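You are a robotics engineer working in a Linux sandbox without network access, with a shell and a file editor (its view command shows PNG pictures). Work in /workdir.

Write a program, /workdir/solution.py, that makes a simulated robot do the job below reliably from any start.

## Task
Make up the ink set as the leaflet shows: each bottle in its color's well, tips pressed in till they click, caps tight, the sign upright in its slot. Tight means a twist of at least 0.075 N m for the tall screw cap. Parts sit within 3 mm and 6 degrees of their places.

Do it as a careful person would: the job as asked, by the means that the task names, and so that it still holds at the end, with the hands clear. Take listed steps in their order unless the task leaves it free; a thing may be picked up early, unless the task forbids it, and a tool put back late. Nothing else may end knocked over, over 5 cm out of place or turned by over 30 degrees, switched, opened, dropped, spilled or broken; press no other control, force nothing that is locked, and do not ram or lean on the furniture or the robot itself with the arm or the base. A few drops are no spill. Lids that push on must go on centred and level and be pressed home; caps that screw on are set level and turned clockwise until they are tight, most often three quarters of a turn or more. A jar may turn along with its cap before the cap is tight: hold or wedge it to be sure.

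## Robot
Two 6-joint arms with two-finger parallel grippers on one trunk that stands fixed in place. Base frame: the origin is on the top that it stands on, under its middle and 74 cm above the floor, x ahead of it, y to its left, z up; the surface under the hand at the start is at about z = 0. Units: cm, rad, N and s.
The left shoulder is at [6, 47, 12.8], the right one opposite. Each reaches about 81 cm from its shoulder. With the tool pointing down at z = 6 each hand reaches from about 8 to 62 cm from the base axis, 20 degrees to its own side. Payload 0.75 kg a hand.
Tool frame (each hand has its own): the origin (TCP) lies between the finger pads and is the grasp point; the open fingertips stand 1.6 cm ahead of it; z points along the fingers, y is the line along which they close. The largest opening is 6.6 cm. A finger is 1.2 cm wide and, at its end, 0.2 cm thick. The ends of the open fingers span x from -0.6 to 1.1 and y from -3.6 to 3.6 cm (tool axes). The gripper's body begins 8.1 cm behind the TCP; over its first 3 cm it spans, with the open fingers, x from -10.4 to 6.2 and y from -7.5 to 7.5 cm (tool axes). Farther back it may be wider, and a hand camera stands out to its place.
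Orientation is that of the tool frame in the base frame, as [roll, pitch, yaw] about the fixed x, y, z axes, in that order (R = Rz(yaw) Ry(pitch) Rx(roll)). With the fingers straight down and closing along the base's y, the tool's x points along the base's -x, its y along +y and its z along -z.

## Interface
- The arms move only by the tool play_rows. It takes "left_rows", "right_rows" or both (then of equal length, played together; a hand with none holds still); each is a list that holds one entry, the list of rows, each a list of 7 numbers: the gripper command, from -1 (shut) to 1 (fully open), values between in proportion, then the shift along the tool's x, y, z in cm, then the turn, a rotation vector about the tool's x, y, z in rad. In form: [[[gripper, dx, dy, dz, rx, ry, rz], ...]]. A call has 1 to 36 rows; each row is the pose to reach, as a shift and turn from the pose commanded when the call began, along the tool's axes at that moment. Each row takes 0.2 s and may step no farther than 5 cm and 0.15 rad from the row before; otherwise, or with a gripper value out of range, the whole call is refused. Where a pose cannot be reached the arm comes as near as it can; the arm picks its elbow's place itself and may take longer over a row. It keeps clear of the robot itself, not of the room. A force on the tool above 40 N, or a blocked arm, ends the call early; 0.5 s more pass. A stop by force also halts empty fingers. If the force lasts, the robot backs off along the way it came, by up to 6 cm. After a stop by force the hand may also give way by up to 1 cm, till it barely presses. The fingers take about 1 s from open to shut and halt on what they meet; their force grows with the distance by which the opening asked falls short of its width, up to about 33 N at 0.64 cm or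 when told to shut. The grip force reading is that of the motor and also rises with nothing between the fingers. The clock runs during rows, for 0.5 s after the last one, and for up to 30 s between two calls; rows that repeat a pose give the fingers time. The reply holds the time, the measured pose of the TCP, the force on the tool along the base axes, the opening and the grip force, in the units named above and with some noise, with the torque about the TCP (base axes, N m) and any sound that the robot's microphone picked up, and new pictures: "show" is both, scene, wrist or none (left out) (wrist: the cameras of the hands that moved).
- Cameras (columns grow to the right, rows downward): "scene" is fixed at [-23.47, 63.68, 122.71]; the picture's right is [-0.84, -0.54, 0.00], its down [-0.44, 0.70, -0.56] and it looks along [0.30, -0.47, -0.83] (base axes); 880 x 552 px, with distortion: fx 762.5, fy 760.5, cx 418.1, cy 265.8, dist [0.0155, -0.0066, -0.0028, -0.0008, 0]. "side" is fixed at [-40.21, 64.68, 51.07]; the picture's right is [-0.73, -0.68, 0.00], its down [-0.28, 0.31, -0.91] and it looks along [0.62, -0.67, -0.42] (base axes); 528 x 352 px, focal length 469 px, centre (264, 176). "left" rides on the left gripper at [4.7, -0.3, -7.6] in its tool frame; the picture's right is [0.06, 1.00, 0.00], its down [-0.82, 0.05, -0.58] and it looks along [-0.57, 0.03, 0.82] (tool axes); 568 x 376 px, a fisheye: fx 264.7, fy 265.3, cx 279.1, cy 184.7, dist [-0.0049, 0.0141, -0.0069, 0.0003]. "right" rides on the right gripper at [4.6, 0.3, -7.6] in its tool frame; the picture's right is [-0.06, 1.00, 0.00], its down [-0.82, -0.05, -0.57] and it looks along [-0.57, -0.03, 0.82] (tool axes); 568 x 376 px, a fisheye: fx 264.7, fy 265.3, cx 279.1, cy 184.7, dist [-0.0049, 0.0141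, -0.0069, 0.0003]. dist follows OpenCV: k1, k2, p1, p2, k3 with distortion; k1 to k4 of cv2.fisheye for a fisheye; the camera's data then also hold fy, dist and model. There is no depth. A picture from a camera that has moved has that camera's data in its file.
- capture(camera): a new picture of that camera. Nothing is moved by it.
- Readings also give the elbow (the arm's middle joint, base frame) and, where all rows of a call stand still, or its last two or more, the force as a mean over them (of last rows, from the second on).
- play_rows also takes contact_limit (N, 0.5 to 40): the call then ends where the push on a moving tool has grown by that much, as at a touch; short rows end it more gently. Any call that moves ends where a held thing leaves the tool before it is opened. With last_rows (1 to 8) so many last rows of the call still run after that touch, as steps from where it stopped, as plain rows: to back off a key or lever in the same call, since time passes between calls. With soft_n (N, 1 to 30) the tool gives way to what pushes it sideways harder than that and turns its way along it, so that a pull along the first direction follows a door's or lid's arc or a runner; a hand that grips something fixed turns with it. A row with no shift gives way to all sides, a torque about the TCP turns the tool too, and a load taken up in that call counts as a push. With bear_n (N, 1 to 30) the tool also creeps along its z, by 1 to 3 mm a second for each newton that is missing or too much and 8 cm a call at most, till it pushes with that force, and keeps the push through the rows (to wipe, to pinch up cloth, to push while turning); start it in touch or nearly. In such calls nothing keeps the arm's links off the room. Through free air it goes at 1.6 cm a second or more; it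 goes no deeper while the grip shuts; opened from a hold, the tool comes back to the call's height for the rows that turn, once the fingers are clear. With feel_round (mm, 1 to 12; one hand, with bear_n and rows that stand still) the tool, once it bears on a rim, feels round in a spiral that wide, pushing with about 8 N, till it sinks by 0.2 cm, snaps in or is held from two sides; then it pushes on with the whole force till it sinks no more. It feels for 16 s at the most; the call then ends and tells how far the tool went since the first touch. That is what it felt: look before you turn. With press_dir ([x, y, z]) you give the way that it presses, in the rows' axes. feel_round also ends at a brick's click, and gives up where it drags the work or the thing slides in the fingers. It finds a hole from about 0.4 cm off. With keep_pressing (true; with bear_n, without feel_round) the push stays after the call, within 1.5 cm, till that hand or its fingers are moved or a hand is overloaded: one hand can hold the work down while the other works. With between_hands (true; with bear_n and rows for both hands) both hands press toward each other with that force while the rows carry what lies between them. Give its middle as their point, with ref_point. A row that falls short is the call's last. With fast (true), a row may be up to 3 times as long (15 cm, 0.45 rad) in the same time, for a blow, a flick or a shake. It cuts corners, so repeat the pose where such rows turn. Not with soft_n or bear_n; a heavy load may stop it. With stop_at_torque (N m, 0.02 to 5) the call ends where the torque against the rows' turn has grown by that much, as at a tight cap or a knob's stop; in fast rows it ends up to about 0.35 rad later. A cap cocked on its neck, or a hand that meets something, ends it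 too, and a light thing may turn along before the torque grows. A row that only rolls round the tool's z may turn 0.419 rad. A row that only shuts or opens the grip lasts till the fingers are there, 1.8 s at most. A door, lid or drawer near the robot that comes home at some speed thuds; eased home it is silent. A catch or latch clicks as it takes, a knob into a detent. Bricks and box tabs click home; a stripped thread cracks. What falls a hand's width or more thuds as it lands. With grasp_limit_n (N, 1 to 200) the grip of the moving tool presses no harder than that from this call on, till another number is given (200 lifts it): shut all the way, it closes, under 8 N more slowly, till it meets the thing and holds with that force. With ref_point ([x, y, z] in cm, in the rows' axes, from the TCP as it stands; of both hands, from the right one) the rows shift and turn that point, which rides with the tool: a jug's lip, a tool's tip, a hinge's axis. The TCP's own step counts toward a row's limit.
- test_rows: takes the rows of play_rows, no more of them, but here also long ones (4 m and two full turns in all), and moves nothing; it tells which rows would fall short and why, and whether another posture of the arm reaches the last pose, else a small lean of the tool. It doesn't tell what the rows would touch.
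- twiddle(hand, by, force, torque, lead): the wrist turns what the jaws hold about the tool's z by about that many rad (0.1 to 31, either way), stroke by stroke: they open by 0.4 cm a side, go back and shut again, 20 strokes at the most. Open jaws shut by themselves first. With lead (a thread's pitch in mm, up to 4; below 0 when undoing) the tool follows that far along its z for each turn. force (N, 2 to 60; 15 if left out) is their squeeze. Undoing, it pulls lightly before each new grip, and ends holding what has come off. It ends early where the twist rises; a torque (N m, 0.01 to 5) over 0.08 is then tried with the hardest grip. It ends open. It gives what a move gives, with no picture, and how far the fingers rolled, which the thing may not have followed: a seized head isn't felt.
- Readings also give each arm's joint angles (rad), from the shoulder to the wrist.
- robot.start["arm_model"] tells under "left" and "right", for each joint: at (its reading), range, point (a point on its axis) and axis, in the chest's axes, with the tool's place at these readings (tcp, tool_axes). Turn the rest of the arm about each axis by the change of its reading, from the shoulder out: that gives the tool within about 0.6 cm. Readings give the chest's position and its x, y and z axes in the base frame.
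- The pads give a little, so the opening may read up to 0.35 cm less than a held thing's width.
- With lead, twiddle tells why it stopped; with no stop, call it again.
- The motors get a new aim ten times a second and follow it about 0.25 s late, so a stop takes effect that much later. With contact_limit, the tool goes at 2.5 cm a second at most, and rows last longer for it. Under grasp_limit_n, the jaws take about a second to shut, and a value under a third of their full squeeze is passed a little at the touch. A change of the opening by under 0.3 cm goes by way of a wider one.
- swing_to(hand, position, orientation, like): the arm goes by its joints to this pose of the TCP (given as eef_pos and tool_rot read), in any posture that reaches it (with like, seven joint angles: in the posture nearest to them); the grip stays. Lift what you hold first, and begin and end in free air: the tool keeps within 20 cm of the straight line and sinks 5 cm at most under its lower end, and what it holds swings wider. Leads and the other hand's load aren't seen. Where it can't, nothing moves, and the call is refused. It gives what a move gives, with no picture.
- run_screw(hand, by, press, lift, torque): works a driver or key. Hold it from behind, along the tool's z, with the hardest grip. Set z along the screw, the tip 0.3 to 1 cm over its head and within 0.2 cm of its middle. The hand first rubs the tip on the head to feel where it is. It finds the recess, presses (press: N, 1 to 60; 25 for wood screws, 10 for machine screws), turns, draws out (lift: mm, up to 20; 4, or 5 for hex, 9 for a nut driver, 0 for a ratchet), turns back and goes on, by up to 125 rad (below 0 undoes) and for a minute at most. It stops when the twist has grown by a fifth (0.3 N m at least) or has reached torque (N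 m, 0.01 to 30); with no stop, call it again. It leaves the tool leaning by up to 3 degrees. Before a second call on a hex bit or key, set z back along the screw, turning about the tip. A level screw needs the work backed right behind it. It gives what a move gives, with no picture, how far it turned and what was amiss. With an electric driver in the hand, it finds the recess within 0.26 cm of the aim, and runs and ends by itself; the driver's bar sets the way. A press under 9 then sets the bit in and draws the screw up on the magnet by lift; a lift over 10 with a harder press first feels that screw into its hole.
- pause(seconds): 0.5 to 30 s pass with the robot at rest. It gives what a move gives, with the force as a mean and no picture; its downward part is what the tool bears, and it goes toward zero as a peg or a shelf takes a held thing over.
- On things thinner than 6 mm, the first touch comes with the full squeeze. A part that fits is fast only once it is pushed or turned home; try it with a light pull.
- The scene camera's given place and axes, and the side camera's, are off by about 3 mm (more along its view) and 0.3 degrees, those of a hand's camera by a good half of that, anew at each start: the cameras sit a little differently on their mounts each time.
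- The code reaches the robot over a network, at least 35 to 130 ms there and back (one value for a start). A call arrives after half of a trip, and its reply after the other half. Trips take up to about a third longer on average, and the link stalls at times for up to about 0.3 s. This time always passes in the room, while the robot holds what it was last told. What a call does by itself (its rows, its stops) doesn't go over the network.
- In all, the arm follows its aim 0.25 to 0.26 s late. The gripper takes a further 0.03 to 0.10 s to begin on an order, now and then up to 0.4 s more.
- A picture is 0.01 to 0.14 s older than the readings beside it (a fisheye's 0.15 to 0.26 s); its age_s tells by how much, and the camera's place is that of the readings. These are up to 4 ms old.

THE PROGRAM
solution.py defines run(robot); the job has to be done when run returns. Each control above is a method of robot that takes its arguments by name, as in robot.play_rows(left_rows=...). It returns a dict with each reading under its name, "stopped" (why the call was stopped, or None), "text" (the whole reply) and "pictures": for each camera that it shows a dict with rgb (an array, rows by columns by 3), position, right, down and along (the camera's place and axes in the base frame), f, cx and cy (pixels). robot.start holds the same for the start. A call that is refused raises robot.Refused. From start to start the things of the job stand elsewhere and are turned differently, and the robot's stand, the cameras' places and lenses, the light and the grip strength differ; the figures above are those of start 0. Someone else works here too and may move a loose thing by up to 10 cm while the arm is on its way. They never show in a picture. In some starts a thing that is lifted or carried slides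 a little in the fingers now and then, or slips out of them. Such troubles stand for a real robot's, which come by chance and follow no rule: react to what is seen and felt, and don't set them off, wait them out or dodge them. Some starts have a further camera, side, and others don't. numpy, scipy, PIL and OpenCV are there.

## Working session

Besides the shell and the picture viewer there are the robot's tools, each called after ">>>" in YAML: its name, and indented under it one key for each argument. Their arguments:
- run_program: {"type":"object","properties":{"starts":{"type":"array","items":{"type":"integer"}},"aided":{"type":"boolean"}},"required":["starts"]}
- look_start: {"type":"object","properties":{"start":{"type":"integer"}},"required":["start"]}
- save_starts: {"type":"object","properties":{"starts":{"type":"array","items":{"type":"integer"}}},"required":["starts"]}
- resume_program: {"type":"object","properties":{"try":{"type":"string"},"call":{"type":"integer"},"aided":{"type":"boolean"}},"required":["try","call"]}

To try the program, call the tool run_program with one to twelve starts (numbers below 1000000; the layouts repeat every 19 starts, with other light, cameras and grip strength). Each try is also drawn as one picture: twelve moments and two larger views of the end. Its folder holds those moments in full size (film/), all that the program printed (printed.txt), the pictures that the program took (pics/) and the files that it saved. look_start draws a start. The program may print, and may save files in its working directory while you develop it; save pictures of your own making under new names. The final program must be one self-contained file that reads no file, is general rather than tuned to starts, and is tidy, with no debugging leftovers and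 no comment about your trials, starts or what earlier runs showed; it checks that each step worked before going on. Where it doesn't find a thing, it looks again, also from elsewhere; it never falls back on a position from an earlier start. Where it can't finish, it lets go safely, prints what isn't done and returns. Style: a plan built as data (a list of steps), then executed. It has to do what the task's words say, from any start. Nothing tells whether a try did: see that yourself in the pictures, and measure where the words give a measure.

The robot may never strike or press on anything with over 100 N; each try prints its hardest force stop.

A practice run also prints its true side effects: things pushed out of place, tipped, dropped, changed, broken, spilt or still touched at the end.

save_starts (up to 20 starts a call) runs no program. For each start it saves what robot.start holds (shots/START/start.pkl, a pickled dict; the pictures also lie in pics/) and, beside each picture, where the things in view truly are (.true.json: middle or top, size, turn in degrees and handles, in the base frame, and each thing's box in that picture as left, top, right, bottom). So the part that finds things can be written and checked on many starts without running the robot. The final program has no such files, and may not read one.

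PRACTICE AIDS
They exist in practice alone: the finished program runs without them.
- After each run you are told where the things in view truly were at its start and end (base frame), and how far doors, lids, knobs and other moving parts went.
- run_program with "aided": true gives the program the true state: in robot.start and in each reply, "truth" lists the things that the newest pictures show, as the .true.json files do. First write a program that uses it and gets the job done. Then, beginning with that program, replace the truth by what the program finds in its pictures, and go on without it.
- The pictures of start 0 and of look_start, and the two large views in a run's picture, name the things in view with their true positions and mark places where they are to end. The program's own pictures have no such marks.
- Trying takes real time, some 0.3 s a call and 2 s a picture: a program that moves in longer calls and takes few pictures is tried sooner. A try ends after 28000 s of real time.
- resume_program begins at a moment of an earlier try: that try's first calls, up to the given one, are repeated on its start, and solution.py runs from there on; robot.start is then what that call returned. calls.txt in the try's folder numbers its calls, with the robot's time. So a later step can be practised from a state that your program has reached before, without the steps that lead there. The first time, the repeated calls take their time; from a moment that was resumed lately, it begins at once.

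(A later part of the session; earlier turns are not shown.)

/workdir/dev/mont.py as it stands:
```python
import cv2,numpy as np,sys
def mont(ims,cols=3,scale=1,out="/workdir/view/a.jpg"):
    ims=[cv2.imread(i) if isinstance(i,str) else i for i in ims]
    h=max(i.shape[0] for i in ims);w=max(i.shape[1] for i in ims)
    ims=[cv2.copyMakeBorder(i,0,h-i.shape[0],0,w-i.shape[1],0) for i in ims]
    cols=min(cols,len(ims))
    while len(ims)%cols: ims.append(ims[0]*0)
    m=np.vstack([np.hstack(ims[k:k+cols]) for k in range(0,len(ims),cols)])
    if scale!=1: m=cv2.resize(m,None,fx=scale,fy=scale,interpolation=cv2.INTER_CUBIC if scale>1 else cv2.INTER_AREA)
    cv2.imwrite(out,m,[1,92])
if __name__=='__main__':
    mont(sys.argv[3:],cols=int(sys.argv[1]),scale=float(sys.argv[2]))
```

```bash
cd /workdir/dev && cat src/p7_*.py src/p9_*.py; cat harness.py build.py
```

```text
# ---------------------------------------------------------------------------------------------
# The bench: what stands where, getting about, looking and searching
# ---------------------------------------------------------------------------------------------

# Poses (place, facing, tilt) of the right hand, mirrored for the left: over the tray for calibrating,
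# and in the robot's base frame for a first survey of the table.
CALIBRATION_POSES = [((-5, -8, 19), 1.0, 0), ((-5, -3, 17), -0.2, 0.1), ((-2, -10, 18), 2.2, 0.35)]
SURVEY_POSES = [((22, -28, 19), 2.9, 0), ((13, -27, 19), -0.2, 0), ((33, -30, 19), -0.1, 0), ((44, -38, 19), 1.4, 0)]

# Places in the tool frame at which the hand's camera has a good view of a thing.
STAND_OFFS = [(0, 0, 11), (0, 0, 14), (0, 0, 18), (-9, 0, 12), (-15, 0, 12)]


class NoWay(Trouble):
    """A hand cannot get to a place without meeting something."""


class Bench:
    def __init__(self, robot):
        self.robot = robot
        self.arms = [Arm(robot, "left"), Arm(robot, "right")]
        self.base, self.fixed = np.eye(4), []
        self.bottles = {name: Part(f"{name} bottle", BOTTLE, bottle_edges(colour), bottle_contrast(colour), 0.4)
                        for name, colour in COLOURS.items()}
        self.tips = [Part("tip", TIP, tip_edges, tip_contrast, 0.43) for _ in COLOURS]
        self.caps = [Part("cap", CAP, cap_edges, cap_contrast, 0.66) for _ in COLOURS]
        self.sign = Part("sign", SIGN, sign_edges, cap_contrast, 0.5)
        self.parts = [*self.bottles.values(), *self.caps, *self.tips, self.sign]

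    def solids(self, *left_out):
        parts = [part for part in self.parts if part.pose is not None and part not in left_out]
        return self.fixed + [solid for part in parts for solid in moved(part.pose, part.kind.solids)]

    def other(self, arm):
        return self.arms[arm is self.arms[0]]

    def table_cells(self, step):
        """Spots on the table that a hand can reach."""
        cells = flat_grid(60, 60, step)
        own = apply(inverse(self.base), cells)
        reach = np.min([np.linalg.norm(own[:, :2] - arm.shoulder[:2], axis=1) for arm in self.arms], axis=0)
        return clear_of(self.fixed, cells[(own[:, 0] > -2) & (np.abs(own[:, 1]) < 53) & (reach < 66), :2], 0.35)

    def free_spots(self, part):
        """Level spots with room around them, on which a part can be set down."""
        cells = clear_of(self.solids(part), self.table_cells(2), 4.5)
        around = floor_height(cells[:, None] + circle(4.5, 0, 8)[:, :2])
        cells = cells[(np.ptp(around, axis=1) == 0) & (apply(inverse(self.base), np.c_[cells, around[:, 0]])[:, 0] > 12)]
        points = np.c_[cells, floor_height(cells) + 1]
        room = Obstacles(self.solids(part)).distances(points).min(0)
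        reach = np.array([np.linalg.norm(points - apply(self.base, arm.shoulder), axis=1) for arm in self.arms])
        scores = np.minimum(room, 8) - 0.1 * np.linalg.norm(points - part.middle, axis=1) + 2 * (reach.max(0) < 56)
        scores -= 0.3 * np.maximum(np.abs(reach.min(0) - 40) - 8, 0)
        return [spot for spot, _ in itertools.islice(peaks(scores + 100, cells, 9, 0), 10)]

    # Getting about

    def travel(self, arm, goal):
        """Take a hand to these joint readings by the lowest way that is clear of everything."""
        other = self.other(arm)
        obstacles = Obstacles(FLOORS + self.solids(arm.part) + other.limbs() + other.hand())
        clouds = [HAND_POINTS, np.vstack([points for opening in (arm.opening, max(arm.asked_opening, arm.opening * bool(arm.part)))
                                          for points in both_fingers(FINGER_POINTS, opening)])]
        if arm.part:
            clouds += [apply(arm.held @ solid.pose, skin(-solid.half, solid.half)) for solid in arm.part.kind.solids]

        def room(q):
            tool = arm.tool_at(q)
            return min(arm_room(arm, q), *(obstacles.clearance(apply(tool, cloud)) for cloud in clouds))

        needed = min(room(arm.q), room(goal), 2.2) - 0.3
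        for up, down in sorted(itertools.product((0, 3, 6, 10, 15), repeat=2), key=sum):
            corners = [arm.q] + [arm.lifted(q, height) for q, height in ((arm.q, up), (goal, down)) if height] + [goal]
            path = [q for start, end in zip(corners, corners[1:]) for q in arm.line_to(end, start)]
            if all(room(q) > needed for q in path):
                TRACE("travel", arm.side, up, down, round(needed, 1), goal)
                return arm.follow(path)
        raise NoWay(f"the {arm.side} hand has no clear way")

    def go_home(self, arm):
        if np.abs(arm.q - HOME).max() > 0.1 and not arm.part:
            self.travel(arm, HOME)

    def visit(self, arm, goal):
        self.go_home(self.other(arm))
        self.travel(arm, goal)

    # Looking

    def look(self, arm):
        arm.play([arm.aim], show="wrist")
        if arm.side not in arm.reply["pictures"]:
            raise Trouble(f"the {arm.side} camera gave no picture")
        if arm.part:
            arm.part.pose = arm.tool @ arm.held
        other = self.other(arm)
        return arm.view(arm.reply["pictures"][arm.side], arm.limbs() + other.limbs() + other.hand(), self.solids()[len(STATION):])

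    def look_at(self, point, side):
        """Take a close picture of a point with a free hand, as nearly from this side as can be.  Gives one view or none."""
        choices = []
        for arm, facing, tilt, place in itertools.product(self.arms, ANY_TURN, (0, 0.25, 0.5, 0.75), STAND_OFFS):
            tool = shift(*point) @ pointing_down(facing, tilt) @ inverse(shift(*place))
            q = arm.joints_for(tool, 0.1) if tool[2, 3] > 10.3 and not arm.part else None
            if q is not None:
                sight = apply(tool, arm.mount[:3, 3]) - point
                choices.append((0.05 * np.linalg.norm(sight) + 0.03 * np.abs(q - arm.q).sum() - unit(sight) @ side, arm, q))
        solids = self.solids() + [solid for arm in self.arms if arm.part for solid in arm.limbs() + arm.hand()]
        blockers = Obstacles([solid for solid in solids if Obstacles([solid]).clearance(point[None]) > 0.2])
        obstacles, hand = Obstacles(FLOORS + solids), np.vstack([HAND_POINTS, *both_fingers(FINGER_POINTS, WIDEST)])
        for _, arm, q in sorted(choices, key=lambda choice: choice[0]):
            tool = arm.tool_at(q)
            if (not blockers.hide(apply(tool, arm.mount[:3, 3]), point[None])[0]
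                    and obstacles.clearance(apply(tool, hand)) > 2.2 and arm_room(arm, q) > 2):
                with contextlib.suppress(NoWay):
                    arm.asked_opening = WIDEST
                    self.visit(arm, q)
                    return [self.look(arm)]
        return []

    def look_round(self, point, side):
        return self.look_at(point, side) + self.look_at(point, -side)

    def fixed_views(self):
        """Pictures of the room's cameras, with the arms out of the way."""
        for arm in self.arms:
            self.go_home(arm)
        robot = [solid for arm in self.arms for solid in arm.limbs() + arm.hand()]
        views = []
        for name in {"scene", "side"} & set(self.robot.start["pictures"]):
            picture = self.robot.capture(camera=name)["pictures"][name]
            view = View(picture, self.base @ camera_pose(picture), np.ones(3), robot)
            view.whiten()
            spread = np.diag([0.8, 0.8, 0.5, 0.006, 0.006, 0.01])
            fit = fit_pose([view], station_edges, np.eye(4), np.zeros(3), spread, self.solids()[len(STATION):])
            view.pose = inverse(fit.pose) @ view.pose
            views.append(view)
        return views

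    def find_station(self):
        for arm in self.arms:
            arm.follow(arm.line_to(HOME))
        guesses = np.array([shift(32 + x, y) @ turn(Z * yaw) for x, y, _ in flat_grid(16, 16, 0.8)
                            for yaw in np.linspace(-0.3, 0.3, 7)])
        for name in sorted({"scene", "side"} & set(self.robot.start["pictures"])):
            picture = self.robot.capture(camera=name)["pictures"][name]
            view = View(picture, camera_pose(picture), np.ones(3))
            guess = best_well_match(view, guesses)[0]
            fit = fit_pose([view], station_edges, guess, guess[:3, 3], np.diag([0.8, 0.8, 0.3, 0.005, 0.005, 0.05]))
            TRACE("station", fit.pose[:3, 3], heading(fit.pose[:, 0]), fit.share)
            if fit.share > 0.3:
                break
        else:
            raise Trouble("the tray is not to be seen")
        self.base = inverse(shift(*fit.pose[:2, 3]) @ turn(Z * heading(fit.pose[:, 0])))
        for arm in self.arms:
            arm.base = self.base
        self.fixed = STATION + FIXTURES + WALLS + moved(self.base, MAST) + [solid for arm in self.arms for solid in arm.foot()]
        self.sign.pose = SIGN_IN_HOLDER

    def survey(self):
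        """Calibrate both arms on the tray, and look the table over."""
        views = []
        for arm in self.arms:
            arm.calibrate_mount(self.robot.start["pictures"][arm.side])
            for frame, poses in ((np.eye(4), CALIBRATION_POSES), (self.base, SURVEY_POSES)):
                for (x, y, z), facing, tilt in poses:
                    q = arm.joints_for(frame @ shift(x, y * arm.sign, z) @ pointing_down(facing * arm.sign, tilt))
                    if q is not None and arm_room(arm, q) > 2:
                        with contextlib.suppress(NoWay):
                            self.visit(arm, q)
                            views.append(self.look(arm))
        views += self.fixed_views()
        for _, alike in itertools.groupby([part for part in self.parts if part.pose is None], lambda part: part.name):
            self.search(list(alike), views)

    def search(self, parts, views, near=None):
        """Find these like parts in the views, taking more until they show: at doubtful spots, then where little was seen."""
        part, missing, visited = parts[0], list(parts), []
        for attempt in range(14):
            cells, rough = self.table_cells(0.4), self.table_cells(2)
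            if near is not None:
                cells, rough = (grid[np.linalg.norm(grid - near[:2], axis=1) < 12 + attempt ** 2 / 2] for grid in (cells, rough))
            doubts = []
            for pose, score, weight in sightings(views, part, cells, self.solids(), len(missing) + 3 + attempt):
                middle = middle_of(part.kind, pose)
                if len(doubts) == len(missing) or Obstacles(self.solids()).clearance(middle[None]) < 0.6 * part.kind.radius:
                    continue
                inspected = any(np.linalg.norm(middle - spot) < 3 for spot in visited)
                TRACE("sighting", part.name, middle, "LU"[int(is_upright(pose))], inspected, round(score, 2), round(weight), ERROR(part, pose))
                if weight > 16 and (score > 0.85 * part.sure if inspected else score > part.sure and is_upright(pose)):
                    missing.pop().pose = pose
                elif score > 0.55 * part.sure and not inspected:
                    doubts.append((middle, X if abs(pose[2, 2]) > 0.5 else pose[:3, 2]))
            if not missing:
                return
            for spot, side in doubts or [(self.least_seen(clear_of(self.solids(), rough, 0.35), views, visited), X)]:
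                TRACE("search", part.name, len(missing), spot, len(doubts))
                visited.append(spot)
                views += self.look_round(spot, side)

    def least_seen(self, cells, views, visited):
        points = np.c_[cells, floor_height(cells) + 1]
        cover = sum(view.sees(points, view.blockers(self.solids())) * (view.scale(points) / 12) ** 2 for view in views)
        cover = cover + sum(np.linalg.norm(points - old, axis=1) < 6 for old in visited)
        near = np.linalg.norm(cells[:, None] - cells, axis=-1) < 6
        return points[(near @ (np.exp(-cover) * np.ones(len(cells)))).argmax()]




# ---------------------------------------------------------------------------------------------
# The plan
# ---------------------------------------------------------------------------------------------

Step = namedtuple("Step", "goal action arguments needs")
ATTEMPTS = 5


def make_plan():
    """The leaflet's steps in its order, each taken through the wells from left to right."""
    colours = sorted(COLOURS, key=lambda name: (-COLOURS[name].well[1], -COLOURS[name].well[0]))
    return [Step("tray found", Job.find_station, (), None),
            Step("table surveyed", Job.survey, (), "tray found"),
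            *(Step(f"{name} bottle in its well", Job.seat_bottle, (name,), "table surveyed") for name in colours),
            *(Step(f"{name} tip clicked in", Job.press_tip_in, (name,), f"{name} bottle in its well") for name in colours),
            *(Step(f"{name} cap tight", Job.screw_cap_on, (name,), f"{name} tip clicked in") for name in colours),
            Step("sign in its slot", Job.stand_sign, (), "table surveyed"),
            Step("hands clear", Job.clear_hands, (), "tray found")]


def carry_out(job, step):
    for _ in range(ATTEMPTS):
        try:
            TRACE("STEP", step.goal, CHECKPOINT(job, step))
            step.action(job, *step.arguments)
            return True
        except (Trouble, job.robot.Refused) as trouble:
            print(f"{step.goal}: {trouble}")
            TRACE("TROUBLE", trouble)
            with contextlib.suppress(Trouble, job.robot.Refused):
                job.recover()
    return False


def run(robot):
    job, done = Job(robot), {None}
    for step in make_plan():
        if step.needs in done and carry_out(job, step):
            done.add(step.goal)
        else:
            print(f"Not done: {step.goal}")


# ---- development harness ----
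import pickle as _pk, time as _time, os as _os, re as _re, json as _json, glob as _glob, copy as _copy, traceback as _tb
np.set_printoptions(precision=2,suppress=True,linewidth=200)
cv2.setNumThreads(1)
class _Rec:
    def __init__(s,r):
        s._r=r;s.start=r.start;s.n=0;s.t=0;s.troubles=0;s.truth=[];s.hard={};s.f=open('log.pkl','wb');_pk.dump(('start',{},r.start),s.f)
    def __getattr__(s,name):
        a=getattr(s._r,name)
        if name=='Refused': return a
        def call(**kw):
            try: o=a(**kw)
            except Exception as e:
                s.n+=1;_pk.dump((name,kw,{'refused':str(e)}),s.f);s.f.flush();TRACE('REFUSED',name,e);raise
            s.n+=1;s.t=o.get('t',s.t);o['wall']=_time.time()
            for p in (o.get('pictures') or {}).values(): p['call']=s.n
            _pk.dump((name,kw,o),s.f);s.f.flush()
            if o.get('pictures'): s.truth=o.get('truth') or []
            odd={k:v for k,v in o.items() if v and k not in('text','t','wall','pictures','truth','taken','stops so far') and not k.startswith('stopped in') and not k.startswith(('left_','right_','chest')) and 'joints allow' not in k}
            for k in [k for k in odd if 'hardest' in k]:
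                if s.hard.get(k)==odd[k]: del odd[k]
                else: s.hard[k]=odd[k];print('PRESS',s.n,k,odd[k])
            if odd: TRACE('  !',name,odd)
            return o
        return call
_rec=None;_tf=None;_OFF=None
def TRACE(*a):
    print(f'[{_rec.n} {_rec.t:.0f}s]' if _rec else '',*a,file=_tf,flush=True)
    if a[0]=='TROUBLE': _rec.troubles+=1
    if a[0] in('STEP','search') and (_rec.troubles>=_MOST or _time.time()-_T0>_SECS): raise _Abort
class _Abort(Exception): pass
_T0=_time.time()
def ERROR(part,pose):
    m=middle_of(part.kind,pose);c=[t for t in _rec.truth if part.name in t['name']]
    if not c: return ''
    t=min(c,key=lambda t:np.linalg.norm(t['centre']-_OFF-m));e=m-(t['centre']-_OFF)
    return f"err{np.round(e*10,1)} tilt {np.degrees(lean(pose)):.0f}/{t['tilt']}" if np.linalg.norm(e)<3 else 'err?'
_vi=View.__init__
def _init(s,picture,pose,balance,solids=()): _vi(s,picture,pose,balance,solids);s.call=picture.get('call');s.balance=balance
View.__init__=_init
def KEEP(tag,part,views,before,after,extra):
    plain=lambda S:[tuple(x) for x in S]
    with open('keep.pkl','ab') as f:
        _pk.dump((tag,_rec.n,part.name,[(v.call,v.pose,v.balance,np.packbits(v.free>0),plain(v.solids)) for v in views],before,after,plain(extra) if isinstance(extra,list) else extra,
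                  [(t['centre']-_OFF,t['yaw'],t['tilt']) for t in _rec.truth if part.name in t['name']]),f)
    return ''
def CHECKPOINT(job,step):
    st=dict(n=_rec.n,goal=step.goal,base=job.base,fixed=[tuple(x) for x in job.fixed],
        arms=[{k:v for k,v in a.__dict__.items() if k not in('robot','reply','part')} for a in job.arms],
        parts=[{k:v for k,v in p.__dict__.items() if k not in('kind','edges','contrast','sure')} for p in job.parts],on={k:job.parts.index(p) for k,p in job.on_bottle.items()})
    with open('states.pkl','ab') as f: _pk.dump(st,f)
    return f'cpu {_time.process_time():.0f}'
def _all(f):
    f=open(f,'rb')
    while True:
        try: yield _pk.load(f)
        except Exception: return
_run=run
def run(robot):
    global _rec,_tf,_OFF
    _tf=open('trace.txt','w');_rec=_Rec(robot);t=_time.time()
    s=int(_re.search(r'start(\d+)',_os.getcwd()).group(1))%19
    _OFF=np.array([29.4+[0,5,-5,5,5,5,5,-5,5,0,0,-5,5,-5,-5,5,0,-5,0][s],[0,-5,5,5,-5,5,5,0,0,0,5,5,5,5,5,0,5,5,0][s],0])
    try:
        if not(_RESUME or _ONLY): return _run(_rec)
        plan=make_plan()
        if _RESUME:
            d=_glob.glob(f'/workdir/runs/{_RESUME[0]}')[0];now=_rec.start;_rec.start=next(_all(d+'/log.pkl'))[2]
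            if 'arm_model' not in _rec.start: _rec.start=_pk.load(open(d+'/first.pkl','rb'))
            _pk.dump(_rec.start,open('first.pkl','wb'))
        job=Job(_rec)
        if _RESUME:
            st=[x for x in _all(d+'/states.pkl') if x['n']==_RESUME[1]][0];_rec.n=st['n']
            job.base=st['base'];job.fixed=[Solid(*x) for x in st['fixed']];job.on_bottle={k:job.parts[i] for k,i in st['on'].items()}
            for a,x in zip(job.arms,st['arms']): a.__dict__.update(x);'left_opening' in now and a.note(now)
            for p,x in zip(job.parts,st['parts']): p.__dict__.update(x)
            plan=plan[[x.goal for x in plan].index(st['goal']):]
        for step in plan:
            if not _ONLY or _re.search(_ONLY+'|tray found|surveyed|hands',step.goal):
                carry_out(job,step) or print('Not done:',step.goal)
    except _Abort: print('ABORTED')
    except Exception: TRACE(_tb.format_exc());print(_tb.format_exc()[-900:])
    finally: print('real',round(_time.time()-t),'cpu',round(_time.process_time()),'calls',_rec.n)
"""build.py final | build.py [only=regex] [resume=try:call] [extra files]"""
import glob,sys,re
src=''.join(open(f).read() for f in sorted(glob.glob('/workdir/dev/src/p*.py')))
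if sys.argv[1:]==['final']:
    src=''.join(l for l in src.splitlines(True) if 'TRACE(' not in l).rstrip()+'\n'
else:
    o=dict(a.split('=',1) for a in sys.argv[1:] if '=' in a);r=o.get('resume','').split(':')
    src+=''.join(open(f).read() for f in sys.argv[1:] if '=' not in f)+open('/workdir/dev/harness.py').read()
    src+=f"_MOST={o.get('most',3)};_SECS={o.get('secs',2400)};_ONLY={o.get('only')!r};_RESUME={(r[0],int(r[1])) if r[0] else None}\n"
compile(src,'s','exec');open('/workdir/solution.py','w').write(src);print(len(src.splitlines()),'lines')
```

```bash
cd /workdir/dev && cat src/p8_*.py; cat lib.py ed.py hist.py tb.sh tr t6.py
```

```text
# ---------------------------------------------------------------------------------------------
# Handling parts
# ---------------------------------------------------------------------------------------------

class Job(Bench):
    def __init__(self, robot):
        super().__init__(robot)
        self.taken_from, self.failed_grips = None, []
        self.on_bottle = {}  # the tip and the cap that have been put on each bottle

    def lose(self, part, why):
        part.lost_at, part.pose, part.fitted = part.middle, None, False
        self.on_bottle = {key: other for key, other in self.on_bottle.items() if other is not part}
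        raise Trouble(f"the {part.name} {why}")

    def confirm(self, part, views):
        """Check in fresh views that a part rests where it is thought to, and refine its pose."""
        sighting = refined(views, part, part.pose, self.solids(part), 0.12 if part.fitted else 0.6)
        newest = rated(views[-1:], part, sighting.pose, self.solids(part))
        TRACE("confirm", part.name, round(sighting.score, 2), round(newest.score, 2), round(newest.weight), twist_between(part.pose, sighting.pose) * np.repeat([10, 57], 3), ERROR(part, sighting.pose), KEEP("confirm", part, views, part.pose, sighting.pose, self.solids(part)))
        if newest.score < 0.4 * part.sure and newest.weight > 4 or sighting.pose[:3, 2] @ part.pose[:3, 2] < 0:
            self.lose(part, "is not as it was")
        part.pose = sighting.pose

    def locate(self, parts):
        """Those of these like parts whose place is known, after looking again for any that have gone missing."""
        for part in parts:
            if part.pose is None and (part.lost_at is not None or all(other.pose is None for other in parts)):
                self.search([part], self.fixed_views(), part.lost_at)
                part.lost_at = None
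        return [part for part in parts if part.pose is not None]

    def close_on(self, arm, part):
        arm.set_jaws(0)
        TRACE("closed", part.name, arm.opening)
        if not self.is_holding(arm, part):
            arm.set_jaws(jaws_for(part.kind))
            self.lose(part, "was not between the fingers")

    @staticmethod
    def is_holding(arm, part):
        return max(2 * part.kind.radius - 0.5, 0.03) < arm.opening < 2 * part.kind.radius + 0.2

    def reach_round(self, arm, part, grip):
        """Bring the open fingers round a part, looking at it twice on the way."""
        arm.asked_opening, views = jaws_for(part.kind), []
        self.visit(arm, arm.lifted(arm.reach(part.pose @ grip), part.kind.height - part.kind.grip + 3))
        views.append(self.look(arm))
        self.confirm(part, views)
        arm.follow(arm.line_to(arm.swung(arm.reach(part.pose @ grip), 0.5), step=1.2))
        views.append(self.look(arm))
        self.confirm(part, views)
        arm.settle(part.pose @ grip, part.kind.pad, 0.11)

    def pick(self, part, move):
        arm, part.pose = move.arm, move.source
        TRACE("PICK", part.name, arm.side, "tilt", round(np.degrees(np.arctan2(move.grip[0, 2], -move.grip[2, 2]))), "cost", round(move.cost, 2), part.middle, "UL"[lean(part.pose) > 1], "->", move.target[:3, 3], "UL"[lean(move.target) > 1])
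        self.failed_grips.append(move.source @ move.grip)
        self.reach_round(arm, part, move.grip)
        self.close_on(arm, part)
        self.failed_grips.pop()
        pad = shift(*part.kind.pad)
        slip = twist_between(pad, inverse(arm.tool) @ part.pose @ move.grip @ pad)
        TRACE("slip", slip * np.repeat([10, 57], 3))
        arm.held = nudged(pad, slip * (1, 0, 1, 0, 1, 0)) @ inverse(move.grip @ pad)  # the fingers centre and align it
        arm.part, arm.gripped, self.taken_from = part, arm.held, part.pose
        arm.rise(5)

    def check_hold(self, arm):
        """See whether the held part is still there and how it sits.  Gives the shift from the tool as seen to the tool as read."""
        views, part = [self.look(arm)], arm.part
        if not self.is_holding(arm, part):
            raise Trouble(f"the {part.name} has slipped")
        tool = views[0].pose @ inverse(arm.mount)
        correction = arm.tool @ inverse(tool)
        if part.kind is SIGN:  # the hand that holds it sees only its edge
            views = self.look_at(part.middle, -X)
            self.go_home(self.other(arm))
        stayed, slid = (fit(views, part, tool @ arm.gripped, tool, self.solids(part)) for fit in (fit_in_hand, slid_in_hand))
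        TRACE("inhand", part.name, *[(round(s.score, 2), str(twist_between(arm.gripped, inverse(tool) @ s.pose) * np.repeat([10, 57], 3))) for s in (stayed, slid)[:1 + (slid.score > stayed.score + 0.05)]], round(stayed.weight), ERROR(part, tool @ arm.gripped), ERROR(part, stayed.pose), KEEP("inhand", part, views, tool @ arm.gripped, stayed.pose, tool))
        arm.held = inverse(tool) @ stayed.pose
        if slid.score > stayed.score + 0.12:
            TRACE("SLID")
            arm.held = arm.gripped = inverse(tool) @ slid.pose
        return correction

    def lower(self, arm, target, depth, force, offset=np.zeros(3)):
        """Lower the held part to a pose that lies that deep within an opening.  Tells by how much it falls short."""
        def mouth():
            return raised(shift(*offset) @ target, depth + 0.2) @ inverse(arm.held)

        if np.linalg.norm(twist_between(arm.tool, mouth())[:3]) > 3:
            self.travel(arm, arm.lifted(arm.reach(mouth()), 4))
            self.check_hold(arm)
        arm.follow(arm.line_to(arm.swung(arm.reach(mouth()), 1.4), step=1.0))
        correction = self.check_hold(arm)
        arm.settle(correction @ mouth(), arm.held[:3, 3], 0.3 if not depth else 0.035 if arm.part is self.sign else 0.06)
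        arm.push(depth + 0.6, force)
        TRACE("LOWERED", arm.part.name, offset, twist_between(target, inverse(correction) @ arm.tool @ arm.held) * np.repeat([10, 57], 3))
        if not self.is_holding(arm, arm.part):
            raise Trouble(f"the {arm.part.name} has slipped")
        return (inverse(correction) @ arm.tool @ arm.held)[2, 3] - target[2, 3]

    def insert(self, arm, target, force, close_enough):
        """Put the held part into its place, feeling round if it catches."""
        for offset in np.vstack([np.zeros((2, 3)), circle(0.08 if arm.part is self.sign else 0.15, 0, 4)]):
            if self.lower(arm, target, arm.part.kind.depth, force, offset) < close_enough:
                return
            arm.relax()
        raise Trouble(f"the {arm.part.name} does not go in")

    def let_go(self, arm, pose):
        part = arm.part
        arm.relax()
        arm.set_jaws(jaws_for(part.kind))
        arm.part, part.pose = None, pose
        arm.rise(part.kind.height - part.kind.grip + 3)

    def fetch(self, part, goal):
        """Take up a part in a grip that fits its goal, if need be by way of free spots on the table."""
        for _ in range(4):
            planner = GripPlanner(self.arms, part.kind, self.solids(part), self.failed_grips)
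            move, direct = planner.first_move(part.pose, goal, [] if part.kind is SIGN else self.free_spots(part))
            self.pick(part, move)
            if direct:
                return move.arm, move.target
            self.lower(move.arm, move.target, 0, 3)
            self.let_go(move.arm, move.target)
        raise Trouble(f"the {part.name} cannot be brought to its place")

    def recover(self):
        """After trouble: put back what is still held, note what is gone, and lift the hands clear."""
        for arm in self.arms:
            arm.relax()
            if arm.part:
                with contextlib.suppress(Trouble):
                    if self.is_holding(arm, arm.part):
                        arm.rise(3)
                        self.lower(arm, self.taken_from, arm.part.kind.depth * (arm.part is self.sign), 3)
                        self.let_go(arm, self.taken_from)
            if arm.part:
                part, arm.part = arm.part, None
                part.lost_at, part.pose = np.r_[arm.tool[:2, 3], floor_height(arm.tool[:2, 3]) + 1], None
                arm.set_jaws(jaws_for(part.kind))
            if arm.asked_opening == 0:
                arm.set_jaws(arm.opening + 1.5)
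            if arm.tool[2, 3] < 16:
                arm.rise(5)

    # The steps of the job

    def seat_bottle(self, colour):
        bottle = self.bottles[colour]
        arm, target = self.fetch_any([bottle], shift(*COLOURS[colour].well, TRAY_Z))
        self.insert(arm, target, 4, 0.6)
        self.let_go(arm, target)
        bottle.fitted = True
        self.confirm(bottle, [self.look(arm)])

    def fetch_any(self, parts, goal):
        """Take up the leftmost spare one of these parts that can be brought to the goal."""
        for part in sorted(self.locate([part for part in parts if not part.fitted]), key=lambda part: -part.middle[1]):
            with contextlib.suppress(NoGrip):
                return self.fetch(part, goal)
        raise Trouble(f"there is no {parts[0].name} within reach")

    def press_tip_in(self, colour):
        goal = raised(self.bottles[colour].pose, TIP_HOME)
        tip = self.on_bottle.get((colour, "tip"))
        clicks = sum(arm.clicks for arm in self.arms)
        if tip:  # it is in the neck already, so the fingertips can bear on its shoulder
            arm, tip.pose, grip = self.grip_from_above(tip, raised(grip_pose(TIP, 0), 1.3))
            self.reach_round(arm, tip, grip)
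            arm.set_jaws(0)
            arm.push(1.2, 22)
            arm.part = tip
        else:
            arm, target = self.fetch_any(self.tips, goal)
            self.insert(arm, target, 16, 0.45)
            self.on_bottle[colour, "tip"], arm.part.fitted = arm.part, True
        clicked = sum(arm.clicks for arm in self.arms) > clicks
        self.let_go(arm, goal if clicked else raised(goal, 0.3))
        if not clicked:
            raise Trouble("the tip has not clicked")

    def put_cap_on(self, colour):
        arm, target = self.fetch_any(self.caps, raised(self.bottles[colour].pose, CAP_LOOSE))
        cap = arm.part
        self.insert(arm, target, 8, 0.4)
        self.on_bottle[colour, "cap"], cap.fitted, cap.turned = cap, True, 0.0
        self.let_go(arm, target)

    def grip_from_above(self, part, grip):
        """The nearer arm, a spin of the part's pose, and a grip that is as upright as that arm's reach allows."""
        arm = min(self.arms, key=lambda arm: np.linalg.norm(arm.foot()[0].pose[:3, 3] - part.middle))
        pose = shift(*part.pose[:3, 3]) @ turn(Z * heading(part.middle - arm.foot()[0].pose[:3, 3]))
        for tilt in np.arange(0, 0.15, 0.01):
            leaning = grip @ shift(z=1) @ turn(Y * -tilt) @ shift(z=-1)
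            if arm.joints_for(pose @ leaning, 0.13) is not None:
                TRACE("above", arm.side, tilt, arm.joints_for(pose @ leaning))
                return arm, pose, leaning
        raise Trouble(f"no hand reaches the {part.name} from above")

    def screw_cap_on(self, colour):
        if (colour, "cap") not in self.on_bottle:
            self.put_cap_on(colour)
        cap = self.on_bottle[colour, "cap"]
        arm, cap.pose, grip = self.grip_from_above(cap, shift(z=3.1) @ pointing_down(0, 0))
        grip = grip @ turn(Z * -STROKE / 2)
        self.reach_round(arm, cap, grip)
        wound_back = arm.q
        while True:
            self.close_on(arm, cap)
            tight, angle = self.twist(arm)
            cap.turned += angle
            cap.pose[2, 3] = TRAY_Z + np.interp(cap.turned, (0, THREAD), (CAP_LOOSE, CAP_TIGHT))
            TRACE("TWISTED", tight, round(cap.turned, 2), arm.tool[:3, 3])
            arm.relax()
            arm.set_jaws(jaws_for(CAP))
            if tight or cap.turned > 2 * THREAD:
                break
            arm.follow([arm.q + JOINT[ROLL] * (wound_back - arm.q)])
            arm.settle(cap.pose @ grip, CAP.pad, 0.12, leeway=0.3)
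        arm.rise(5)
        if not tight or cap.turned < THREAD / 2:
            raise Trouble("the cap does not screw down")
        self.confirm(cap, [self.look(arm)])

    def twist(self, arm):
        """Turn the gripped cap clockwise by one stroke.  Tells whether it came tight, and how far it went."""
        start, clockwise, stops = arm.q, JOINT[ROLL] * arm.sign, 0
        arm.play(arm.aims_for([arm.swung(arm.q, -0.3)]))
        while stops < 2 and (arm.q - start) @ clockwise < STROKE - 0.25 * (not stops):
            left = STROKE - (arm.q - start) @ clockwise
            angles = np.arange(1, 7) * 0.025 if stops else np.arange(0.15, left, 0.15)
            free = arm.play([arm.aim + clockwise * angle for angle in angles], stop_at_torque=0.12)
            stops = 0 if free else stops + 1
            TRACE("  twist", free, round((arm.q - start) @ clockwise, 3), round((arm.aim - arm.q) @ clockwise, 3), arm.reply[arm.side + "_wrist_torque"], arm.reply[arm.side + "_wrist_force"], arm.tool[:3, 3], arm.opening)
        return stops == 2, (arm.q - start) @ clockwise

    def stand_sign(self):
        sign = self.sign
        if not sign.fitted:
            views = self.look_at(middle_of(SIGN, SIGN_IN_HOLDER), -X - Y) + self.look_at(middle_of(SIGN, SIGN_IN_HOLDER), Y - X)
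            sign.pose = max((refined(views, sign, pose, self.solids(sign)) for pose in (SIGN_IN_HOLDER, SIGN_IN_SLOT)),
                            key=lambda sighting: sighting.score).pose
            self.confirm(sign, views)
        arm, target = self.fetch(sign, SIGN_IN_SLOT)
        self.insert(arm, target, 3, 0.45)
        arm.relax()
        arm.settle(target @ inverse(arm.held), SIGN.pad, 0.05, leeway=0.6)
        self.let_go(arm, target)
        sign.fitted = True
        self.confirm(sign, self.look_at(sign.middle, -X - Y))
        if lean(sign.pose) > 0.035:
            raise Trouble("the sign leans")

    def clear_hands(self):
        for arm in self.arms:
            self.go_home(arm)


STROKE, THREAD = 5.0, 4 * np.pi
import glob,pickle,sys,os,time
os.system('rm -f /workdir/view/[ab].jpg')
for f in sorted(glob.glob('/workdir/dev/src/p*.py')): exec(compile(open(f).read(),f,'exec'))
from mont import mont
from alltrue import things
np.set_printoptions(precision=3,suppress=True,linewidth=200)
def start(s): return pickle.load(open(f'/workdir/shots/{s}/start.pkl','rb'))
TRACE=print
def log(run):
    f=open(glob.glob(f'/workdir/runs/{run}*/log.pkl')[0],'rb');out=[]
    while True:
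        try: out.append(pickle.load(f))
        except Exception: return out
def rect(v,origin,u,w,ur,wr,res,grid=1,gain=1.):
    a,b=np.meshgrid(np.arange(*ur,res),np.arange(wr[1],wr[0],-res));P=np.array(origin)+a[...,None]*u+b[...,None]*w
    im=np.ascontiguousarray(np.clip(sample(v.image,v.project(P))*gain,0,255).astype(np.uint8)[...,::-1])
    for x in np.arange(np.ceil(ur[0]/grid)*grid,ur[1],grid):
        for y in np.arange(np.ceil(wr[0]/grid)*grid,wr[1],grid): cv2.circle(im,(int(round((x-ur[0])/res)),int(round((wr[1]-y)/res))),2 if x==0 or y==0 else 1,(0,255,0),-1)
    return im
def draw(v,items,zoom=4,size=110,gain=1.,centre=None):
    """crop round the first item, with model edges"""
    P=[]
    for model,pose in items:
        P+=[v.project(apply(pose,e.points)) for e in model(apply(inverse(pose),v.eye))]
    c=(np.vstack(P).max(0)+np.vstack(P).min(0))/2 if centre is None else v.project(centre)
    g=np.stack(np.meshgrid(*[np.arange(size*zoom)/zoom-size/2]*2),-1)+c
    im=np.ascontiguousarray(np.clip(sample(v.image,g)*gain+(sample(v.free,g)<.9)[...,None]*np.array([0,0,60]),0,255).astype(np.uint8)[...,::-1])
    for k,Q in enumerate(P):
        for p in (Q-c+size/2)*zoom: cv2.circle(im,tuple(int(round(x)) for x in p),1,[(0,255,0),(0,0,255),(255,255,0),(255,0,255)][k%4],-1)
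    return im
def scatter(x,y,c=None,title='',xr=None,yr=None,size=(420,300),line=False):
    W,H=size;im=np.full((H,W,3),255,np.uint8);x=np.asarray(x,float);y=np.asarray(y,float)
    xr=xr or (x.min(),x.max()+1e-9);yr=yr or (y.min(),y.max()+1e-9)
    P=lambda a,b:(int(35+(a-xr[0])/(xr[1]-xr[0])*(W-45)),int(H-20-(b-yr[0])/(yr[1]-yr[0])*(H-35)))
    def ticks(r):
        s=10**np.floor(np.log10((r[1]-r[0])/4));s*=[m for m in(1,2,5,10) if (r[1]-r[0])/(s*m)<9][0];return np.arange(np.ceil(r[0]/s)*s,r[1]+1e-9,s)
    for t in ticks(xr): cv2.line(im,P(t,yr[0]),P(t,yr[1]),(225,)*3);cv2.putText(im,f'{round(t,6):g}',(P(t,0)[0]-10,H-5),0,.35,(0,0,0))
    for t in ticks(yr): cv2.line(im,P(xr[0],t),P(xr[1],t),(225,)*3);cv2.putText(im,f'{round(t,6):g}',(2,P(0,t)[1]+4),0,.35,(0,0,0))
    C=[(255,0,0),(0,0,255),(0,160,0),(0,0,0),(200,0,200),(0,160,220),(160,160,0)]
    for i,(a,b) in enumerate(zip(x,y)): cv2.circle(im,P(np.clip(a,*xr),np.clip(b,*yr)),2,C[0 if c is None else int(c[i])%7],-1)
    cv2.putText(im,title,(40,12),0,.45,(0,0,0));return im

def _all(f):
    f=open(f,'rb')
    while True:
        try: yield pickle.load(f)
        except Exception: return
@functools.lru_cache(3)
def pics(run):
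    return {p.get('call',i):p for i,(n,kw,r) in enumerate(_all(f'/workdir/runs/{run}/log.pkl')) for p in (r.get('pictures') or {}).values()}
def make_part(name):
    c=name.split()[0]
    if c in COLOURS: return Part(name,BOTTLE,bottle_edges(COLOURS[c]),bottle_contrast(COLOURS[c]),.5)
    return {'tip':Part(name,TIP,tip_edges,tip_contrast,.5),'cap':Part(name,CAP,cap_edges,cap_contrast,.72),'sign':Part(name,SIGN,sign_edges,cap_contrast,.4)}[name]
class K: pass
def kept(run,tag=None,name='',calls=None):
    for t,n,nm,vs,before,after,extra,truth in _all(f'/workdir/runs/{run}/keep.pkl'):
        if (tag and t!=tag) or name not in nm or (calls and n not in calls): continue
        k=K();k.run,k.tag,k.n,k.part,k.before,k.after=run,t,n,make_part(nm),before,after;k.views=[]
        k.extra=[Solid(*x) for x in extra] if isinstance(extra,list) else extra
        for call,pose,bal,free,sol in vs:
            v=View(pics(run)[call],pose,bal,[Solid(*x) for x in sol]);v.free=np.unpackbits(free)[:v.free.size].reshape(v.free.shape).astype(np.float32);v.call=call;k.views.append(v)
        m=middle_of(k.part.kind,after);k.truths=truth;k.truth=min(truth,key=lambda t:np.linalg.norm(t[0]-m),default=None)
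        if k.truth and np.linalg.norm(k.truth[0]-m)>3: k.truth=None
        yield k
def label(im,t): cv2.putText(im,str(t),(4,14),0,.5,(0,255,255),1);return im
def raw(run,*calls): return [label(np.ascontiguousarray(pics(run)[c]['rgb'][...,::-1]),c) for c in calls]
ERROR=KEEP=lambda *a:''

def offset(run):
    s=int(run.split('start')[1])%19
    return np.array([29.4+[0,5,-5,5,5,5,5,-5,5,0,0,-5,5,-5,-5,5,0,-5,0][s],[0,-5,5,5,-5,5,5,0,0,0,5,5,5,5,5,0,5,5,0][s],0])
def quiet():
    global TRACE
    TRACE=lambda *a:None
def loud():
    global TRACE
    TRACE=print
def bench_of(run,upto=10**9):
    """a Bench with the views of a run, and the true parts"""
    quiet();L=_all(f'/workdir/runs/{run}/log.pkl')
    class Rb: start=next(L)[2]
    b=Job(Rb);b.views=[];off=offset(run);b.base=shift(*-off);T=[]
    for a in b.arms: a.base=b.base;a.calibrate_mount(Rb.start['pictures'][a.side])
    b.fixed=STATION+FIXTURES+WALLS+moved(b.base,MAST)+[x for a in b.arms for x in a.foot()];b.sign.pose=SIGN_IN_HOLDER
    for i,(n,kw,r) in enumerate(L):
        if i>=upto: break
        if 'refused' in r: continue
        if 'left_opening' in r:
            for a in b.arms: a.note(r)
        for t in r.get('truth') or []:
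            c=t['centre']-off;T=[x for x in T if not(x[0]==t['name'] and np.linalg.norm(x[1]-c)<1.5)]+[(t['name'],c,t['yaw'],t['tilt'])]
        for name,p in (r.get('pictures') or {}).items():
            if name in('left','right'):
                a=b.arms[name=='right'];o=b.other(a);v=a.view(p,a.limbs()+o.limbs()+o.hand(),b.solids()[len(STATION):])
            elif b.views:
                v=View(p,b.base@camera_pose(p),np.ones(3),[x for a in b.arms for x in a.limbs()+a.hand()]);v.whiten()
                f=fit_pose([v],station_edges,np.eye(4),np.zeros(3),np.diag([.8,.8,.5,.006,.006,.01]),b.solids()[len(STATION):]);v.pose=inverse(f.pose)@v.pose
            else: continue
            v.call=i+1;b.views.append(v)
    return b,[t for t in T if 'sign' not in t[0]]
def part_for(name): return make_part(name.replace('square ','').replace('dropper ','').replace('tall screw ',''))
def cached_bench(run):
    f=f'/workdir/dev/cache/{run}.pkl'
    if not os.path.exists(f):
        b,T=bench_of(run,35);os.makedirs('/workdir/dev/cache',exist_ok=True)
        pickle.dump(([{k:([tuple(x) for x in v] if k=='solids' else v.astype(np.float16) if k in('image','free') else v) for k,v in V.__dict__.items() if k!='grain'} for V in b.views],T,[(a.errors,a.covariance,a.mount) for a in b.arms]),open(f,'wb'))
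    V,T,A=pickle.load(open(f,'rb'));quiet()
    class Rb: start=next(_all(f'/workdir/runs/{run}/log.pkl'))[2]
    b=Job(Rb);b.views=[];b.base=shift(*-offset(run))
    for a,x in zip(b.arms,A): a.base=b.base;a.errors,a.covariance,a.mount=x
    b.fixed=STATION+FIXTURES+WALLS+moved(b.base,MAST)+[x for a in b.arms for x in a.foot()];b.sign.pose=SIGN_IN_HOLDER
    for d in V:
        v=View.__new__(View);v.__dict__.update(d);v.image=v.image.astype(np.float32);v.free=v.free.astype(np.float32);v.solids=[Solid(*x) for x in v.solids];b.views.append(v)
    return b,T
SURVEYS=sorted(x.split('/')[-1] for x in glob.glob('/workdir/runs/02[01]_*'))
every=_all
import re
def sub(f,old,new,count=1):
    p='/workdir/dev/'+(f if '.' in f else __import__('glob').glob(f'/workdir/dev/src/{f}*')[0][13:]);s=open(p).read()
    assert s.count(old)>=1,(f,old[:60]);assert count!=1 or s.count(old)==1,(f,'many',old[:60]);open(p,'w').write(s.replace(old,new))
def func(f,name,new):
    """replace a def (method or function) by name"""
    p=__import__('glob').glob(f'/workdir/dev/src/{f}*')[0];L=open(p).read().split('\n')
    i=[k for k,l in enumerate(L) if re.match(rf'\s*def {name}\(',l)];assert len(i)==1,(name,i);i=i[0];ind=len(L[i])-len(L[i].lstrip())
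    j=i+1
    while j<len(L) and (not L[j].strip() or len(L[j])-len(L[j].lstrip())>ind): j+=1
    while not L[j-1].strip(): j-=1
    new=new.strip('\n')
    if not new:
        while j<len(L) and not L[j].strip(): j+=1
    L[i:j]=new.split('\n') if new else [];open(p,'w').write('\n'.join(L))
from lib import *
r,name=sys.argv[1:3];a,b=map(int,sys.argv[3:5]);off=offset(r);last=None;near=eval(sys.argv[5]) if len(sys.argv)>5 else None
for i,(n,kw,x) in enumerate(every(f'/workdir/runs/{r}/log.pkl')):
    if a<=i<=b:
        c=sorted((tuple((t['centre']-off).round(2).tolist()),t['yaw'],t['tilt']) for t in x.get('truth') or [] if name in t['name'] and (near is None or np.linalg.norm((t['centre']-off)[:2]-near)<6))
        if c and c!=last: print(i,*c);last=c
tb () 
{ 
    grep -v 'follow\|settle\| view \|push' ../runs/$1/trace.txt | grep -B$3 -A${4:-0} -m${5:-1} "TROUBLE.*$2" | sed -E 's/ +/ /g; s/\[ /[/g; s/ \]/]/g; s/np.float64//g' | cut -c1-${W:-190};
    echo
}
#!/bin/bash
# tr run from to [exclude regex]
awk -F'[[ ]' -v a=$2 -v b=$3 '$2>=a && $2<=b' /workdir/runs/$1/trace.txt | grep -Ev "${4:-follow|settle| view }" | sed -E 's/ +/ /g; s/\[ /[/g; s/ \]/]/g' | cut -c1-${W:-170}
from lib import *
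ims=[]
for r,c in (('027_start57',(361,363)),('027_start67',(810,812,824,826))):
  for k in kept(r,'confirm',calls=c):
    p=k.part;v=k.views[-1];print(k.n,sample(v.image,v.project(apply(k.after,circle(.5,1.6,4) if p.kind is TIP else [[0,0,0],[0,0,4.2]]))).round(),v.balance)
    ims.append(label(draw(v,[(p.edges,k.after)],zoom=2,size=150,gain=1.5),k.n))
ims+=[cv2.resize(x,None,fx=.53,fy=.53) for x in raw('027_start57',371,373)]
mont(ims,4)
```

```bash
cd /workdir/dev && sed -i 's/,v.balance)/)/' t6.py && python3 t6.py
```

```text
361 [[ 78.  78.  80.]
 [142. 149. 157.]
 [110. 115. 122.]
 [108. 111. 116.]]
363 [[ 56.  54.  53.]
 [100. 103. 108.]
 [ 91.  95. 100.]
 [ 66.  66.  68.]]
810 [[20. 20. 20.]
 [29. 29. 31.]]
812 [[23. 23. 24.]
 [11. 11. 11.]]
824 [[88. 90. 92.]
 [36. 38. 39.]]
826 [[48. 47. 47.]
 [34. 35. 37.]]
```

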